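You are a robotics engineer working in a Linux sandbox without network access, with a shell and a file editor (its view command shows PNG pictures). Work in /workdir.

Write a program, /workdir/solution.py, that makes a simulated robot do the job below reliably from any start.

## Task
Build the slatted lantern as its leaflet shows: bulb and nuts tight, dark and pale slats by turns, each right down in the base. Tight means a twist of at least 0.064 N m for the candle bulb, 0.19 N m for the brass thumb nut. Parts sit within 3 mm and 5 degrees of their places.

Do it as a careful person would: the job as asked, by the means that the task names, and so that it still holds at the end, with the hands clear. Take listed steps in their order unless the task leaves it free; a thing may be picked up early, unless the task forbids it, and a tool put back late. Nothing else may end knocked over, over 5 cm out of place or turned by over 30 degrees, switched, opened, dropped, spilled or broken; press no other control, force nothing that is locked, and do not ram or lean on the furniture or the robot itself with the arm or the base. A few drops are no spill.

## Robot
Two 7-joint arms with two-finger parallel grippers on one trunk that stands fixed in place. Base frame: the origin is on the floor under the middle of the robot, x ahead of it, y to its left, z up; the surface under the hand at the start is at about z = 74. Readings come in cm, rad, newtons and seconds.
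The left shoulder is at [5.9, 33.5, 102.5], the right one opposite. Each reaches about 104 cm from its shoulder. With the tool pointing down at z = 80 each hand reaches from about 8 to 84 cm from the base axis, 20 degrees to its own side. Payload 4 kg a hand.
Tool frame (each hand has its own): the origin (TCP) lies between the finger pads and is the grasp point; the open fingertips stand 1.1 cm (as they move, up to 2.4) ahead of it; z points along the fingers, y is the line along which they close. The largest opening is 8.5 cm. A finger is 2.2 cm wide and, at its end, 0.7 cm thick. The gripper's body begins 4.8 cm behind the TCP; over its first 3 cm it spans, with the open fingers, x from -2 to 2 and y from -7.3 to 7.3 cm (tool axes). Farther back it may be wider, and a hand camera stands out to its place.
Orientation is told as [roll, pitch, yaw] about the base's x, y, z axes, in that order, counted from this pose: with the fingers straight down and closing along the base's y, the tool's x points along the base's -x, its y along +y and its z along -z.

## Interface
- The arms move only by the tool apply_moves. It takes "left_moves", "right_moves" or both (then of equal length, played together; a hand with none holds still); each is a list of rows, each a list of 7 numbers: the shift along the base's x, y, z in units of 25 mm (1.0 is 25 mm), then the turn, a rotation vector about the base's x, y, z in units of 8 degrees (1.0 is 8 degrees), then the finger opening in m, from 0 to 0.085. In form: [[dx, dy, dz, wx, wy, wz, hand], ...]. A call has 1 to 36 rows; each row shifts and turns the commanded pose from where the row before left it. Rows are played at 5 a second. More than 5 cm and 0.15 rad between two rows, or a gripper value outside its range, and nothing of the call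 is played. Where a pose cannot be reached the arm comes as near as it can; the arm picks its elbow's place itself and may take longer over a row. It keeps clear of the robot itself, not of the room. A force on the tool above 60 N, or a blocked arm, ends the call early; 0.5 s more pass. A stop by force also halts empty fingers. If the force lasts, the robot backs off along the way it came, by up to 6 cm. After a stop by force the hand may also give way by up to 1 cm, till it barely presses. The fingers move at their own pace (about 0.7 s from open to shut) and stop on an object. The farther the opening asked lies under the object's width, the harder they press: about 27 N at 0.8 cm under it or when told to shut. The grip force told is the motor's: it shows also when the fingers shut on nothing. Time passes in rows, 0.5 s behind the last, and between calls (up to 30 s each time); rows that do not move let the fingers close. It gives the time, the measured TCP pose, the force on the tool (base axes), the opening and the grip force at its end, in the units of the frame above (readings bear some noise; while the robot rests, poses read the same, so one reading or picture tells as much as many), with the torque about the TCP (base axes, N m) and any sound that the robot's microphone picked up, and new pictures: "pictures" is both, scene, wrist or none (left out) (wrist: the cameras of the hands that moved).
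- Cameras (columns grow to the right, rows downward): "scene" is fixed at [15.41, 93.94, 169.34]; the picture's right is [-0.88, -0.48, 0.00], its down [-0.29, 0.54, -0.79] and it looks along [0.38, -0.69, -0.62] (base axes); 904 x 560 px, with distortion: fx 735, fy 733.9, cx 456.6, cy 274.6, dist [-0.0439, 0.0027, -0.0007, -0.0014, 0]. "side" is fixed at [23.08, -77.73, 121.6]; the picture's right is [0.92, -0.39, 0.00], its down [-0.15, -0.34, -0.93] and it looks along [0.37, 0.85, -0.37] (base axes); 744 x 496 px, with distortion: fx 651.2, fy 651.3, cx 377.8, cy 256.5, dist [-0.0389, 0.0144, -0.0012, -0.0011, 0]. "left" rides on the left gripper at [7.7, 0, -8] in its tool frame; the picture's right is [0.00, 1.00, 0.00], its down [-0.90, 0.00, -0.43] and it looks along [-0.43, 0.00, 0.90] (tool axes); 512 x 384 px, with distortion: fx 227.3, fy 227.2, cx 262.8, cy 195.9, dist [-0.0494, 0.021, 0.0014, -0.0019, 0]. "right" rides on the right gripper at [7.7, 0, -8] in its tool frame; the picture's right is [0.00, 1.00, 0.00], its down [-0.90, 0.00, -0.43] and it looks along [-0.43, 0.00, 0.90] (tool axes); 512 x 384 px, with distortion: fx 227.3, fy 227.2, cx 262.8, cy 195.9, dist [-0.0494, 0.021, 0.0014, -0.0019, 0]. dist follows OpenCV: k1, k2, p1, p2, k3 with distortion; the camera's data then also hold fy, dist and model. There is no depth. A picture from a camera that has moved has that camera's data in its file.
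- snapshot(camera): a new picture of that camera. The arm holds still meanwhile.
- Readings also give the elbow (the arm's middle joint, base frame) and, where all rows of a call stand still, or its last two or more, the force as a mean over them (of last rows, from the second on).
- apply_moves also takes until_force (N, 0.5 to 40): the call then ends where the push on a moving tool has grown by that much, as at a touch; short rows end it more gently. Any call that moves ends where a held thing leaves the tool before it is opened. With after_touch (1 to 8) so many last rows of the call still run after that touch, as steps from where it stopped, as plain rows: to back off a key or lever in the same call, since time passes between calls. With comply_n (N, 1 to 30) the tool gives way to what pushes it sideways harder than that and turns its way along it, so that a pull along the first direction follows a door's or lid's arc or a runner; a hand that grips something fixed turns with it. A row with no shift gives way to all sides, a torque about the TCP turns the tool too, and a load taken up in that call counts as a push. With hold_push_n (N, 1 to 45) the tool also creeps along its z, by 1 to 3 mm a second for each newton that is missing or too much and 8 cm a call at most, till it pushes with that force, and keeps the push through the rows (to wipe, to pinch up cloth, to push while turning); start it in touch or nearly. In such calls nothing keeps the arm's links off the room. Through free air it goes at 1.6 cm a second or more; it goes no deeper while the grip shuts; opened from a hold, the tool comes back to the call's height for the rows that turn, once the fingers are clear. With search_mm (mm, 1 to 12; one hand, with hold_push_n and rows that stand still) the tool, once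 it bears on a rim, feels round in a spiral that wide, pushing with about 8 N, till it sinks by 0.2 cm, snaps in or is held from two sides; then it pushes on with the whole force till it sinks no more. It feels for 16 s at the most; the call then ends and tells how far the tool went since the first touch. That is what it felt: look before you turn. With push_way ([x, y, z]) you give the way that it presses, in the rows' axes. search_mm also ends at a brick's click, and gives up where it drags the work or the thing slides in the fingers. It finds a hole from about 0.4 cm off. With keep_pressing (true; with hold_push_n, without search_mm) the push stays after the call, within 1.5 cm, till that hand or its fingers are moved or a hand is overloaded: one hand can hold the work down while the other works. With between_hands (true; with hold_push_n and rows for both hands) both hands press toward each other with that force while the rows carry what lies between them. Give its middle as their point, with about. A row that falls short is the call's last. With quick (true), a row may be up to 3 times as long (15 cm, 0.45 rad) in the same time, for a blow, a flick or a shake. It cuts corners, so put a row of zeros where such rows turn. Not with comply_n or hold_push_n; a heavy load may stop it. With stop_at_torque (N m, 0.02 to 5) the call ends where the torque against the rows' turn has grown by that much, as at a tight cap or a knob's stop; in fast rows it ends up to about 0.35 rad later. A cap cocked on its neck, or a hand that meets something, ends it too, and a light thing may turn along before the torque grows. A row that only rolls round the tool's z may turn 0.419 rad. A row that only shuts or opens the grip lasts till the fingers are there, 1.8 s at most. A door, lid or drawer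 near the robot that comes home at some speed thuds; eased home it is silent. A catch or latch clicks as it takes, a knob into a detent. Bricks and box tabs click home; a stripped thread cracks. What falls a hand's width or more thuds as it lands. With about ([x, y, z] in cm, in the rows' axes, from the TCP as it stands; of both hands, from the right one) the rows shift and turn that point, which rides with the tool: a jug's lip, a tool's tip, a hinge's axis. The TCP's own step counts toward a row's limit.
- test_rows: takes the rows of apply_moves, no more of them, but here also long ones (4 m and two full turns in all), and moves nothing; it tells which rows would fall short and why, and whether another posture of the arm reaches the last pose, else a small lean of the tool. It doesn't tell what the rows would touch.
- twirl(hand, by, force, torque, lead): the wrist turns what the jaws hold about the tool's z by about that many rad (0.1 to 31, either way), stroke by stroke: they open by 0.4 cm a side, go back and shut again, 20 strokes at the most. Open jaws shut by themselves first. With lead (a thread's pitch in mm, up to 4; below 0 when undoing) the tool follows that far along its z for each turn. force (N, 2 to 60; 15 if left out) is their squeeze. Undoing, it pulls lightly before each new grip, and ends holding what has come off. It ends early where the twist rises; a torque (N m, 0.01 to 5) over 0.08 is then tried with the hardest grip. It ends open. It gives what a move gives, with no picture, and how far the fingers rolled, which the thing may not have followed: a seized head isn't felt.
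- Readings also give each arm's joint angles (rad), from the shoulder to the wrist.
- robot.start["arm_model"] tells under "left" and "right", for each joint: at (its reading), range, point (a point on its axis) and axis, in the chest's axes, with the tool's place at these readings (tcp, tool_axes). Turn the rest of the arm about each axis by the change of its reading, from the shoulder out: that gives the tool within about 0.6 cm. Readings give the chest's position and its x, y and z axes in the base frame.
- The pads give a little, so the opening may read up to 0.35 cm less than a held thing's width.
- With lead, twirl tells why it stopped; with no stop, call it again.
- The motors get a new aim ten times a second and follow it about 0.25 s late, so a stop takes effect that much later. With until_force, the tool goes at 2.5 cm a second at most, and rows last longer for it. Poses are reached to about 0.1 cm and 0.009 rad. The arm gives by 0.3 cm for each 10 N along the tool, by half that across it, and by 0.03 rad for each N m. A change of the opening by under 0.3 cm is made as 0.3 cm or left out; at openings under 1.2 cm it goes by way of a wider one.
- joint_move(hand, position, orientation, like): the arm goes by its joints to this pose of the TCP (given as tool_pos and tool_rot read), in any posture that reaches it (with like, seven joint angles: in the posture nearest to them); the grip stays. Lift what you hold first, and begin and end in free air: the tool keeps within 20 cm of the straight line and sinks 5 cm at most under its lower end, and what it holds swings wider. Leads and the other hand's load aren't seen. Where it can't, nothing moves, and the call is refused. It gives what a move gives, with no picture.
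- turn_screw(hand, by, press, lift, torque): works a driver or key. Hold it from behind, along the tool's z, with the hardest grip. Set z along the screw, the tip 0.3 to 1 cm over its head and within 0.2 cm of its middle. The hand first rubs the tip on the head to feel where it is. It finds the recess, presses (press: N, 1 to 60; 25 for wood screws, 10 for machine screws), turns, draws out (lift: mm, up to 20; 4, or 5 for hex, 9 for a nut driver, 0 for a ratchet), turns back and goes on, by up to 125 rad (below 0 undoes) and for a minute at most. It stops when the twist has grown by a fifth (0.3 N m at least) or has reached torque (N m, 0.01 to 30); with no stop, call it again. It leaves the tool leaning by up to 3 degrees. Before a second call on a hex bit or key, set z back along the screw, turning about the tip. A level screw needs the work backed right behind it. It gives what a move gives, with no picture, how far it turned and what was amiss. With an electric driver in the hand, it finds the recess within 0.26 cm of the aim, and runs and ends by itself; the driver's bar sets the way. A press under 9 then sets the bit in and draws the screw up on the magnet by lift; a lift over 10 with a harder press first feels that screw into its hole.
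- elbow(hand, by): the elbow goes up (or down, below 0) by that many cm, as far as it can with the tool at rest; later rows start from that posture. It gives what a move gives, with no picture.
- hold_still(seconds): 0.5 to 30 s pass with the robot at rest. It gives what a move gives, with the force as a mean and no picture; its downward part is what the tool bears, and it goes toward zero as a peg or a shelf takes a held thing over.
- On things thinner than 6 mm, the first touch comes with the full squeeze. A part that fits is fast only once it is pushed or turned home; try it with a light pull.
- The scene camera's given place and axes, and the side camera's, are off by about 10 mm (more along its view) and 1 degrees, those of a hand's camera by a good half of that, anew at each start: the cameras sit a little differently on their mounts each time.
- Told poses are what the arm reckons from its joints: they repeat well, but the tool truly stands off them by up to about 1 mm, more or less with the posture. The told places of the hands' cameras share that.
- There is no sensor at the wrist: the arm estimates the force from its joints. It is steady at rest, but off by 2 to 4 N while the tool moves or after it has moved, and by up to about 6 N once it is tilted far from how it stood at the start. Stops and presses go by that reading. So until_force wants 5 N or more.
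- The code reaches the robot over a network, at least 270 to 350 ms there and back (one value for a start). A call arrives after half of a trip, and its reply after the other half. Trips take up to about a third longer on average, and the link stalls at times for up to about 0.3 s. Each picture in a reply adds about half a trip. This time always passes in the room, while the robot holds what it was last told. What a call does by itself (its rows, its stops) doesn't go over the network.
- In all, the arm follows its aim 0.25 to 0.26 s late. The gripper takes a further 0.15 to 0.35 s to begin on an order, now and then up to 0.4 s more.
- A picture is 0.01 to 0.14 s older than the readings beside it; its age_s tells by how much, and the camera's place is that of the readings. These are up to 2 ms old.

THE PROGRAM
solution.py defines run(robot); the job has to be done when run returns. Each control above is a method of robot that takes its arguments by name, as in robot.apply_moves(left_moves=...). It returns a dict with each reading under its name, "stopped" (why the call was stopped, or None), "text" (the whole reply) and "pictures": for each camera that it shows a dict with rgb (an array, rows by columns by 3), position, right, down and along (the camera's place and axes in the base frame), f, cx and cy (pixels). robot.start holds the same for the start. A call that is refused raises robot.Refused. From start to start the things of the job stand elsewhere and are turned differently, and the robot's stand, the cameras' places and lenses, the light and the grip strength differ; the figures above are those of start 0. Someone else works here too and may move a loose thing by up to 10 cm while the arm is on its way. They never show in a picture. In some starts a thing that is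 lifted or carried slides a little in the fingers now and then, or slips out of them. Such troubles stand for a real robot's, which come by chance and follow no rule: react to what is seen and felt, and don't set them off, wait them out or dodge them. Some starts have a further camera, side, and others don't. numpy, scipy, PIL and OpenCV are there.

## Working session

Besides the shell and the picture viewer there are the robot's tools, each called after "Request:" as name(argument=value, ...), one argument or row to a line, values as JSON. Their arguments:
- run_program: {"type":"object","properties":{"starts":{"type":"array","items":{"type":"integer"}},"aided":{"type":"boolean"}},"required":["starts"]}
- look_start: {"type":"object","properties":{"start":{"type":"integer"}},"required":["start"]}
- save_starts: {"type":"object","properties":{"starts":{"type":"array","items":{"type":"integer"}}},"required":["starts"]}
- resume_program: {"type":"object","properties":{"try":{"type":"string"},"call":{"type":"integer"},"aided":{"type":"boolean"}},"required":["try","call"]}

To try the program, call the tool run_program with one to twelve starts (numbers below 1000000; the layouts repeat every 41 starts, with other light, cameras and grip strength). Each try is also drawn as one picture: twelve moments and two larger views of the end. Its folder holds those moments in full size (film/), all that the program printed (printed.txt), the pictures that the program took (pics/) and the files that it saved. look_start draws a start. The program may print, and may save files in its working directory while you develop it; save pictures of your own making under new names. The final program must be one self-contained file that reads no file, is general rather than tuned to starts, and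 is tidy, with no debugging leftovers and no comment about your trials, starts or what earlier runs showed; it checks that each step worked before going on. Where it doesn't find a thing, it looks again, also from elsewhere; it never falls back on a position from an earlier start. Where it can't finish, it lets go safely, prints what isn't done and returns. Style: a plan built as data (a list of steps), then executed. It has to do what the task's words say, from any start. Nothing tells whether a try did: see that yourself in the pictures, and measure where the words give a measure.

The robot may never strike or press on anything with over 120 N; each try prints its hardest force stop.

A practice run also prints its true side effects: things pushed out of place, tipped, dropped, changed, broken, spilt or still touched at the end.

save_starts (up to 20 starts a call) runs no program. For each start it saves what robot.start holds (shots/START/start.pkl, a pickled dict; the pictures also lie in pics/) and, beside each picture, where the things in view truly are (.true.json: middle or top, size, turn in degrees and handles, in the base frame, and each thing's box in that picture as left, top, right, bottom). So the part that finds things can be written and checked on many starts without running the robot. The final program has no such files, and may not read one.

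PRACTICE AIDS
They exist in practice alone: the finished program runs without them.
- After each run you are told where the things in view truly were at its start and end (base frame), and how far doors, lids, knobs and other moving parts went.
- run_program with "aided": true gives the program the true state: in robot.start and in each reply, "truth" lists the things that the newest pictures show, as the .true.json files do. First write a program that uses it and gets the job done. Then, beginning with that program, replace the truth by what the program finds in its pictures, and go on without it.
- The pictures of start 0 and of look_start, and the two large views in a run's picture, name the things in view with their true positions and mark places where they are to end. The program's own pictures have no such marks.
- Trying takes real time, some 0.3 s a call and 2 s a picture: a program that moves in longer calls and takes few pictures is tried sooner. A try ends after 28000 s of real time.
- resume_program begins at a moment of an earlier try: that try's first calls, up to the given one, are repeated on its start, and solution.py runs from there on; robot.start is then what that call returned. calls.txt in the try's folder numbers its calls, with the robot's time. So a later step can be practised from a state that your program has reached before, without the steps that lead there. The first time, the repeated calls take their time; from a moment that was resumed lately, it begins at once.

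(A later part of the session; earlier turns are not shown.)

View /workdir/v/a.png

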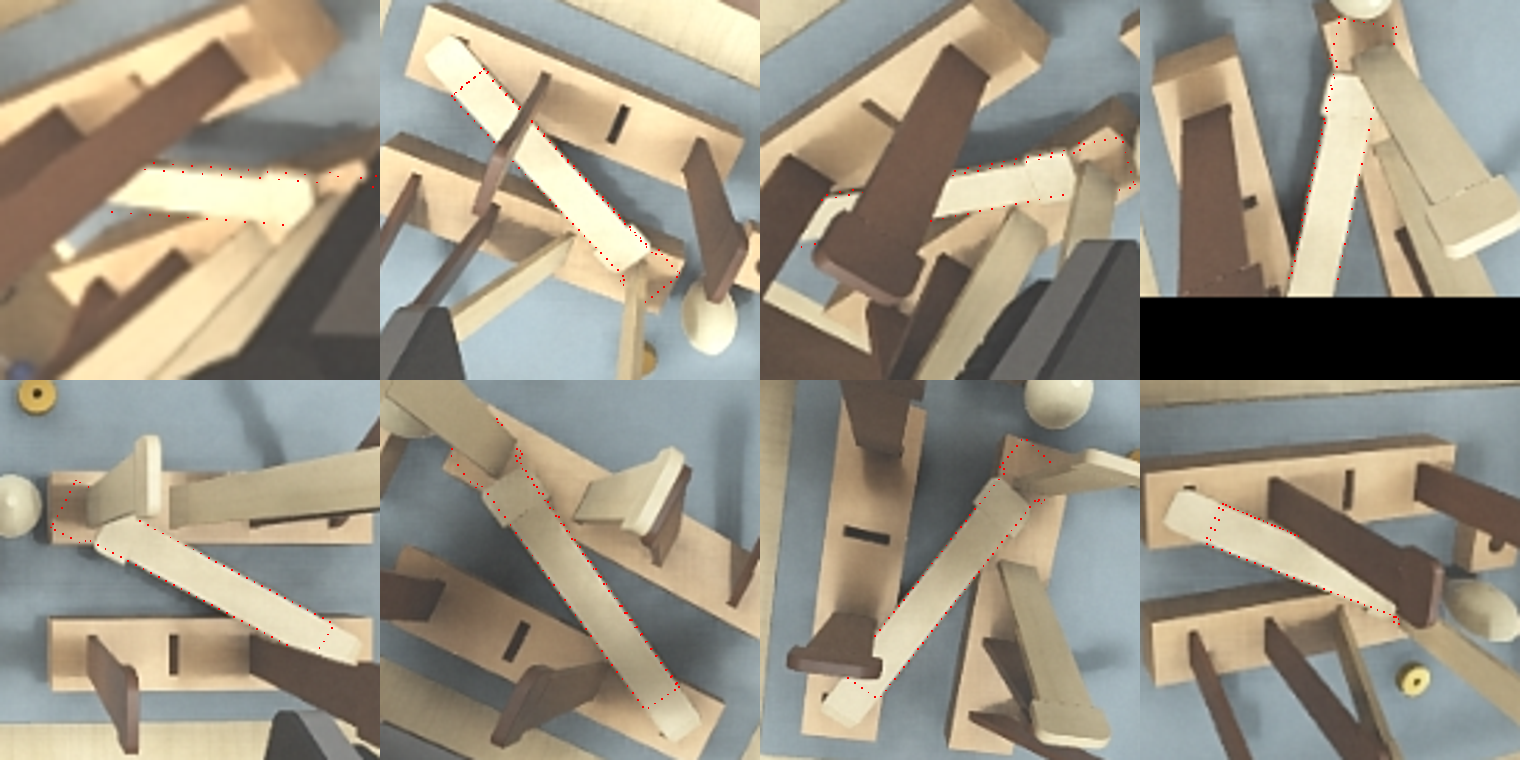

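```bash
cd /workdir/dev; wc -l src/*; cat src/a_geom.py src/b_arm.py
```

```text
   228 src/a_geom.py
   232 src/b_arm.py
   163 src/c_kit.py
   357 src/d_plan.py
   291 src/e_view.py
   365 src/f_find.py
   141 src/g_cell.py
   426 src/h_steps.py
    85 src/i_run.py
  2288 total
import math
from dataclasses import dataclass, field, replace
from functools import cached_property, lru_cache
from itertools import combinations, islice, product, takewhile

import cv2
import numpy as np
from scipy import ndimage
from scipy.optimize import least_squares
from scipy.spatial.transform import Rotation

# ----------------------------------------------------------------------------------------------
# Poses and solids. Lengths are in cm, angles in rad; a pose is a 4 x 4 matrix.
# ----------------------------------------------------------------------------------------------

DEG = math.pi / 180
X, Y, Z = np.eye(3)
DOWN = np.diag([-1.0, 1.0, -1.0])


class Trouble(Exception):
    """A step did not work out."""


def unit(v):
    v = np.asarray(v, float)
    return v / np.maximum(np.linalg.norm(v, axis=-1, keepdims=True), 1e-12)


def length(v):
    return float(np.linalg.norm(v))


def wrap(angle, period=2 * math.pi):
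    return (angle + period / 2) % period - period / 2


def turn(vector):
    return cv2.Rodrigues(np.asarray(vector, float))[0]


def turn_vector(matrix):
    return Rotation.from_matrix(matrix).as_rotvec()


def turn_between(a, b):
    """The smallest turn that takes direction a to direction b."""
    axis = np.cross(a, b)
    if length(axis) < 1e-9:
        return np.eye(3) if np.dot(a, b) > 0 else turn(math.pi * unit(np.cross(a, [0.3, 0.9, 0.1])))
    return turn(unit(axis) * math.atan2(length(axis), np.dot(a, b)))


def angle_between(a, b):
    return math.atan2(length(np.cross(a, b)), np.dot(a, b))


def pose(position=(0, 0, 0), axes=None):
    result = np.eye(4)
    result[:3, 3] = position
    if axes is not None:
        result[:3, :3] = axes
    return result


def inverse(p):
    return pose(-p[:3, :3].T @ p[:3, 3], p[:3, :3].T)


def carry(p, points):
    return np.asarray(points, float) @ p[:3, :3].T + p[:3, 3]


def shifted(p, shift):
    return pose(shift) @ p


def turned(p, vector, about):
    return pose(about, turn(vector)) @ pose(-np.asarray(about)) @ p


def gap_between(a, b):
    """Distance and angle between two poses."""
    return length(a[:3, 3] - b[:3, 3]), length(turn_vector(a[:3, :3] @ b[:3, :3].T))


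def heading(p):
    return math.atan2(p[1, 0], p[0, 0])


def tilt(p):
    return angle_between(p[:3, 2], Z)


def facing(yaw, lean):
    """Tool axes with the fingers leaning from straight down toward yaw; the camera trails."""
    return turn(yaw * Z) @ turn(-lean * Y) @ DOWN


@dataclass
class Solid:
    """A box, a cylinder along z or an ellipsoid, by its middle pose and its half sizes."""
    form: str
    place: np.ndarray
    half: np.ndarray
    bore: float = 0.0

    def at(self, p):
        return Solid(self.form, p @ self.place, self.half, self.bore)

    def distance(self, points):
        local = (points - self.place[:3, 3]) @ self.place[:3, :3]
        if self.form == "egg":
            size = np.linalg.norm(local / self.half, axis=-1)
            return size * (size - 1) / np.maximum(np.linalg.norm(local / self.half ** 2, axis=-1), 1e-9)
        if self.form == "box":
            out = np.abs(local) - self.half
        else:
            out = np.stack([np.hypot(local[..., 0], local[..., 1]) - self.half[0],
                            np.abs(local[..., 2]) - self.half[2]], -1)
        return np.linalg.norm(np.maximum(out, 0), axis=-1) + np.minimum(out.max(-1), 0)

    def extent(self):
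        reach = np.abs(self.place[:3, :3]) @ self.half
        return self.place[:3, 3] - reach, self.place[:3, 3] + reach

    def skin(self, spacing):
        """Points spread over the surface."""
        ticks = [np.linspace(-h, h, max(2, math.ceil(2 * h / spacing) + 1)) for h in self.half]
        if self.form == "box":
            points = np.stack(np.meshgrid(*ticks), -1).reshape(-1, 3)
            return carry(self.place, points[(np.abs(points) >= self.half - 1e-9).any(1)])
        count = 4 * max(2, math.ceil(math.pi / 2 * self.half[0] / spacing))
        angle, z = np.meshgrid(np.arange(count) * 2 * math.pi / count, ticks[2])
        radius = self.half[0] * (np.sqrt(np.maximum(1 - (z / self.half[2]) ** 2, 0)) if self.form == "egg" else 1)
        return carry(self.place, np.stack([radius * np.cos(angle), radius * np.sin(angle), z], -1).reshape(-1, 3))

    def blocks(self, eye, points, slack=0.08):
        """Which of the sight lines from the eye to the points pass through this solid."""
        half = np.maximum(self.half - slack, 0.02)
        start = (eye - self.place[:3, 3]) @ self.place[:3, :3] / half
        way = (points - eye) @ self.place[:3, :3] / half
        enter, leave = np.zeros(len(points)), np.ones(len(points))
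        round_axes = {"box": 0, "rod": 2, "egg": 3}[self.form]
        if round_axes:
            s, w = start[:round_axes], way[:, :round_axes]
            a, b = np.maximum((w * w).sum(1), 1e-12), w @ s
            root = np.sqrt(np.maximum(b * b - a * (s @ s - 1), 0))
            enter, leave = np.maximum(enter, (-b - root) / a), np.minimum(leave, (-b + root) / a)
        for k in range(round_axes, 3):
            w = np.where(np.abs(way[:, k]) < 1e-9, 1e-9, way[:, k])
            near, far = (-1 - start[k]) / w, (1 - start[k]) / w
            enter, leave = np.maximum(enter, np.minimum(near, far)), np.minimum(leave, np.maximum(near, far))
        blocked = leave > enter
        if self.bore:
            ends = [np.hypot(*(start[:2] + t[:, None] * way[:, :2]).T) * half[0] for t in (enter, leave)]
            blocked &= np.maximum(*ends) > self.bore + slack
        return blocked

    def outline(self, eye, spacing):
        """The edges that face the eye: points, directions, the way into the solid, and whether each is a contour."""
        eye, half, edges = carry(inverse(self.place), eye), self.half, []

        def ticks(size, least=1):
            count = max(least, round(size / spacing))
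            return (np.arange(count)[:, None] + 0.5) / count

        def add(points, along, inward, faces):
            columns = [np.broadcast_to(v, points.shape) for v in (points, along, inward, np.reshape(faces, (-1, 1)))]
            edges.append(np.stack(columns, 1)[columns[3][:, 0] > 0])

        if self.form == "box":
            for k, a, b in product(range(3), (-1, 1), (-1, 1)):
                u, v, w = np.roll(np.eye(3), -k, 0) * [[1], [a], [b]]
                if half[k] > 0.1:
                    add(half * (v + w + (2 * ticks(2 * half[k]) - 1) * u), u, -v - w,
                        sum(eye @ n > half @ np.abs(n) for n in (v, w)))
        else:
            angle = 2 * math.pi * ticks(2 * math.pi * half[0], 10)
            if self.form == "rod":
                out = np.cos(angle) * X + np.sin(angle) * Y
                for s in (-1, 1):
                    add(half * (out + s * Z), np.cross(Z, out), -out - s * Z, (out @ eye > half[0]) + int(s * eye[2] > half[2]))
                    side = math.atan2(eye[1], eye[0]) + s * math.acos(min(half[0] / max(length(eye[:2]), 1e-6), 1))
                    flank = np.array([math.cos(side), math.sin(side), 0])
                    add(half * (flank + (2 * ticks(2 * half[2]) - 1) * Z), Z, -flank, int(half[2] > 0.1 and length(eye[:2]) > half[0]))
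            else:
                angle = 2 * math.pi * ticks(math.pi * (half[0] + half[2]))
                ahead, far = unit(eye / half), length(eye / half)
                side = unit(np.cross(ahead, (0.01, 0.02, 1)))
                out = np.cos(angle) * side + np.sin(angle) * np.cross(ahead, side)
                add(half * (ahead / far + math.sqrt(max(1 - far ** -2, 0)) * out), unit(half * np.cross(ahead, out)), -half * out, 1)
        edges, axes = np.concatenate(edges), self.place[:3, :3].T
        return carry(self.place, edges[:, 0]), edges[:, 1] @ axes, edges[:, 2] @ axes, edges[:, 3, 0] == 1


def box(x, y, z):
    """A box between two bounds along each axis."""
    bounds = np.array([x, y, z], float)
    return Solid("box", pose(bounds.mean(1)), np.abs(bounds[:, 1] - bounds[:, 0]) / 2)


def rod(radius, low, high, x=0.0, y=0.0, form="rod", bore=0.0):
    return Solid(form, pose((x, y, (low + high) / 2)), np.array([radius, radius, (high - low) / 2]), bore)


def bar(a, b, half_x, half_y, form="box"):
    """A box or cylinder that runs from point a to point b."""
    a, b = np.asarray(a, float), np.asarray(b, float)
    return Solid(form, pose((a + b) / 2, turn_between(Z, unit(b - a))), np.array([half_x, half_y, length(b - a) / 2]))


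def clearance(points, margins, solids, cap=1.5):
    """The least room, beyond their margins, between some points and some solids."""
    points = points.reshape(-1, 3)
    margins = np.resize(margins, len(points))
    reach = cap + margins.max()
    low, high = points.min(0) - reach, points.max(0) + reach
    least = cap
    for solid in solids:
        a, b = solid.extent()
        if (a > high).any() or (b < low).any():
            continue
        near = ((points > a - reach) & (points < b + reach)).all(1)
        if near.any():
            least = min(least, (solid.distance(points[near]) - margins[near]).min())
    return least


# ----------------------------------------------------------------------------------------------
# The hand's shape, the arm's reach and its moves
# ----------------------------------------------------------------------------------------------

WIDEST = 8.5
FINGER_SOLIDS = 14                          # so many of the hand's solids lie ahead of its camera
FAR_REACH, NEAR_REACH = 72.6, 27.0          # shoulder to wrist
ROLL_RANGE = (-2.85, 3.3)                   # the last joint; the elbow swings out for the upper end
CAMERA_MOUNT = pose((7.7, 0, -8.05), turn(-0.445 * Y) @ turn(math.pi / 2 * Z))


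def fingertip(opening):
    """How far the fingertips stand ahead of the TCP."""
    return 1.1 + 0.93 * (math.sqrt(5.715 ** 2 - (opening / 2 - 0.49) ** 2) - 4.3)


@lru_cache(None)
def hand_solids(opening):
    """The hand in its tool frame, as pairs of a solid and the room to keep round it."""
    tip, half = fingertip(opening), opening / 2
    knuckle = 5.2 + 0.16 * opening, -6.3 - 0.27 * opening
    solids = []
    for s in (-1, 1):
        joint = (0, s * (half + 1.9), tip - 4.5)
        solids += [(box((-1.1, 1.1), (s * half, s * (half + 0.75)), (tip - 3.8, tip)), 0.08),
                   (box((-0.75, 0.75), (s * (half + 0.7), s * (half + 1.3)), (tip - 4.2, tip - 1.6)), 0.15),
                   (box((-1.9, 1.9), (s * (half + 0.1), s * (half + 1.6)), (tip - 5.3, tip - 3.9)), 0.25),
                   (box((-1.4, 1.4), (s * (half + 1.6), s * (half + 2.9)), (tip - 5.6, tip - 3.9)), 0.25),
                   (bar(joint, (0, s * knuckle[0], knuckle[1] - 0.6), 1.4, 0.7), 0.3),
                   (bar((0, s * (half + 0.8), tip - 4.8), (0, s * 1.3, -7.6), 1.9, 0.6), 0.3)]
    solids += [(box((-2, 2), (-4.2, 4.2), (-10, -6.5)), 0.4),
               (box((-2, 2), (-2, 2), (-6.5, -4.8)), 0.3),
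               (rod(3.9, -22, -9.7), 0.4),
               (rod(4.7, -35, -22), 0.8),
               (box((-5.8, -2), (-1.7, 1.7), (-11.8, -8)), 0.4),
               (box((3.5, 7.4), (-4.6, 4.6), (-16.3, -13.4)), 0.5),
               (bar((3.6, 0, -12.1), (7.2, 0, -10.2), 0.6, 0.6), 0.5),
               (bar((7.65, 0, -8.3), (8.75, 0, -10.9), 1.3, 1.4), 0.6)]
    return solids


@lru_cache(None)
def hand_skin(opening):
    """Points on the hand, and the room that each is to keep."""
    skins = [(solid.skin(0.75 if room < 0.2 else 1.0 if room < 0.7 else 1.8), room)
             for solid, room in hand_solids(opening)]
    return np.vstack([s for s, _ in skins]), np.concatenate([np.full(len(s), room) for s, room in skins])


def swing_and_yaw(axes):
    """Splits tool axes into a yaw about the vertical and the level turn that follows it."""
    swing = turn_between(-Z, axes[:, 2])
    return turn_vector(swing), heading(swing.T @ axes @ DOWN)


def line(a, b, step=2.0, turn_step=0.1):
    """Poses on the straight way from a to b, without a."""
    distance, angle = gap_between(a, b)
    count = max(1, math.ceil(max(distance / step, angle / turn_step)))
    vector = turn_vector(b[:3, :3] @ a[:3, :3].T)
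    return [pose(a[:3, 3] + t * (b[:3, 3] - a[:3, 3]), turn(t * vector) @ a[:3, :3])
            for t in np.arange(1, count + 1) / count]


class Arm:
    """One arm: what it can reach, what it was last told, and its moves."""

    def __init__(self, robot, side):
        self.robot, self.side = robot, side
        self.sign = 1 if side == "left" else -1
        model = robot.start["arm_model"][side]
        points = np.array(model["point"]) + robot.start["chest position"]
        tcp = np.array(model["tcp"]) + robot.start["chest position"]
        self.shoulder = points[1]
        self.links = length(points[3] - points[1]), length(points[5] - points[3]), length(tcp - points[5])
        self.read(robot.start)
        self.aim = self.tool.copy()
        self.grip = WIDEST
        self.held = None
        self.lens_error, self.white = np.eye(4), np.full(3, 150.0)
        self.flange = np.eye(3)
        self.flange = self.joint_axes(self.joints).T @ self.mirror(self.tool[:3, :3])

    def read(self, reply):
        def value(name):
            return np.array(reply[f"{self.side}_{name}"], float)
        self.reply = reply
        self.tool = pose(value("tool_pos"), Rotation.from_euler("xyz", value("tool_rot")).as_matrix() @ DOWN)
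        self.force, self.torque = value("contact_force"), value("torque")
        self.opening, self.squeeze = float(value("opening")), float(value("finger_force"))
        self.joints, self.elbow = value("joint angles"), value("elbow")

    # Reach

    def mirror(self, axes):
        flip = np.diag([1.0, self.sign, 1.0])
        return flip @ axes @ flip

    @staticmethod
    def joint_axes(joints):
        axes = np.eye(3)
        for angle, axis in zip(joints, (-Z, Y, Z, Y, Z, Y, Z)):
            axes = axes @ turn(angle * axis)
        return axes

    def wrist(self, tool):
        return tool[:3, 3] - self.links[2] * tool[:3, 2]

    def stretch(self, tool):
        return length(self.wrist(tool) - self.shoulder)

    def elbow_for(self, tool, swivel=0.5):
        """Where the elbow is when it is swung outward from its highest place by the swivel."""
        upper, fore, _ = self.links
        span = min(max(self.stretch(tool), 12.0), upper + fore - 0.01)
        along = unit(self.wrist(tool) - self.shoulder)
        out = unit(np.cross(Z, along))
        foot = (upper ** 2 - fore ** 2 + span ** 2) / (2 * span)
        away = math.cos(swivel) * np.cross(along, out) + math.sin(swivel) * self.sign * out
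        return self.shoulder + foot * along + math.sqrt(upper ** 2 - foot ** 2) * away

    def wrist_joints(self, tool):
        """The bend of the wrist and the roll of the last joint in the usual posture."""
        flip = np.array([1.0, self.sign, 1.0])
        fore = unit(self.wrist(tool) - self.elbow_for(tool)) * flip
        local = (self.mirror(tool[:3, :3]) @ self.flange.T).T @ fore
        roll = math.atan2(local[1], -local[0])
        return math.acos(np.clip(local[2], -1, 1)), (roll - ROLL_RANGE[1]) % (2 * math.pi) + ROLL_RANGE[1] - 2 * math.pi

    def strain(self, tool):
        """0 for an easy pose, rising to 1 at the limit of what the arm can do."""
        stretch = self.stretch(tool)
        bend, roll = self.wrist_joints(tool)
        return max(0.0, (stretch - FAR_REACH) / 4 + 1, (NEAR_REACH - stretch) / 6 + 1, (bend - 1.65) / 0.3,
                   (0.7 - bend) / 0.4, (roll - ROLL_RANGE[1]) / 0.5 + 1, (ROLL_RANGE[0] - roll) / 0.3 + 1)

    def within_reach(self, tool):
        """The pose, leaned toward the shoulder about its TCP as far as the reach demands."""
        inward = self.shoulder - tool[:3, 3]
        for _ in range(60):
            if self.stretch(tool) <= FAR_REACH and self.wrist_joints(tool)[0] < 1.92:
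                break
            tool = turned(tool, DEG * unit(np.cross(-tool[:3, 2], inward)), tool[:3, 3])
        return tool

    def sweep(self, a, b):
        """Poses from a to b that roll the hand the way round that its last joint allows."""
        (swing_a, yaw_a), (swing_b, yaw_b) = swing_and_yaw(a[:3, :3]), swing_and_yaw(b[:3, :3])
        first = self.wrist_joints(a)[1]
        if a is self.tool:
            first = self.joints[6] + wrap(first - self.joints[6])
        for pace, extra in product((1, 0.5, 2), (0, 2 * math.pi, -2 * math.pi)):
            yaw = wrap(yaw_b - yaw_a) + extra
            count = max(1, math.ceil(max(length(b[:3, 3] - a[:3, 3]) / 4, (abs(yaw) + length(swing_b - swing_a)) / 0.14)))
            path = [self.within_reach(pose(a[:3, 3] + t ** pace * (b[:3, 3] - a[:3, 3]),
                                           turn(swing_a + t ** pace * (swing_b - swing_a)) @ facing(yaw_a + t * yaw, 0)))
                    for t in np.arange(1, count + 1) / count]
            rolls = [first] + [self.wrist_joints(p)[1] for p in path]
            steady = np.unwrap(rolls)
            if abs(steady[-1] - rolls[-1]) < 1 and min(first, ROLL_RANGE[0]) - 0.15 < steady.min() <= steady.max() < max(first, ROLL_RANGE[1]) + 0.15:
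                return path
        return None

    def forearm(self, tool=None):
        if tool is None:
            return bar(self.wrist(self.tool), self.elbow, 5, 5, "rod")
        return bar(self.wrist(tool), self.elbow_for(tool), 5, 5, "rod")

    def solids(self, tool=None, opening=None):
        """The hand and the forearm, where they stand or at a pose."""
        hand = hand_solids(round(self.opening if opening is None else opening, 1))
        return [solid.at(self.tool if tool is None else tool) for solid, _ in hand] + [self.forearm(tool)]

    def load(self):
        """Where the held part is."""
        return self.tool @ self.held.offset

    def grips_something(self, width):
        return width - 0.3 < self.opening < width + 0.45

    # Moves

    def rows(self, path, rest=0, quick=False):
        rows, last = [], self.aim
        for goal in path:
            for p in line(last, goal, 4.8, 0.3 if quick else 0.145):
                rows.append([*((p[:3, 3] - last[:3, 3]) / 2.5), *(turn_vector(p[:3, :3] @ last[:3, :3].T) / (8 * DEG))])
                last = p
        return [[float(v) for v in (*row, self.grip / 100)] for row in rows + [[0] * 6] * rest]

    def follow(self, path, rest=0, **options):
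        """Plays a path; tells why it ended early, or None."""
        rows = self.rows(path, rest, "quick" in options)
        size = math.ceil(len(rows) / math.ceil(len(rows) / 36))
        for first in range(0, len(rows), size):
            self.read(self.robot.apply_moves(**{f"{self.side}_moves": rows[first:first + size]}, **options))
            if self.reply["stopped"]:
                break
        goal = path[-1] if path else self.aim
        distance, angle = gap_between(self.tool, goal)
        missed = "the arm fell short" if distance > 1.2 or angle > 0.07 else None
        self.aim = self.tool.copy() if self.reply["stopped"] or missed else goal.copy()
        return self.reply["stopped"] or missed

    def go(self, path, **options):
        """Plays a path through free air."""
        self.aim = self.tool.copy()
        why = self.follow(path, **options) if path else None
        if why:
            raise Trouble(f"the {self.side} arm stopped: {why}")
        if self.held and not self.grips_something(self.held.width):
            raise Trouble(f"the {self.held.part.kind.name} slipped out of the {self.side} hand")

    def nudge(self, goal, step=2.0, **options):
        """A straight move by which the measured pose is to get to the goal; the arm's aims lie 1 mm and 0.5 deg apart."""
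        swing = turn_vector(goal[:3, :3] @ self.tool[:3, :3].T)
        axes = turn(swing * (np.abs(swing) > 0.33 * DEG)) @ self.aim[:3, :3]
        return self.follow(line(self.aim, pose(self.aim[:3, 3] + np.round(goal[:3, 3] - self.tool[:3, 3], 1), axes), step), **options)

    def unwind(self):
        """Brings a shoulder that is folded over backward into the usual posture, in which the arm reaches farther."""
        if self.joints[1] < 0 and abs(self.joints[0]) > math.pi / 2:
            self.go(line(self.tool, shifted(self.tool, max(110 - self.tool[2, 3], 0) * Z)))
            like = wrap(self.joints * (1, -1, 1, 1, 1, 1, 1) + (math.pi, 0, math.pi, 0, 0, 0, 0))
            self.read(self.robot.joint_move(hand=self.side, position=self.reply[f"{self.side}_tool_pos"],
                                            orientation=self.reply[f"{self.side}_tool_rot"], like=like.tolist()))
            self.aim = self.tool.copy()

        self.grip = min(max(opening, 0.0), WIDEST)
        self.follow([], rest=1)
```

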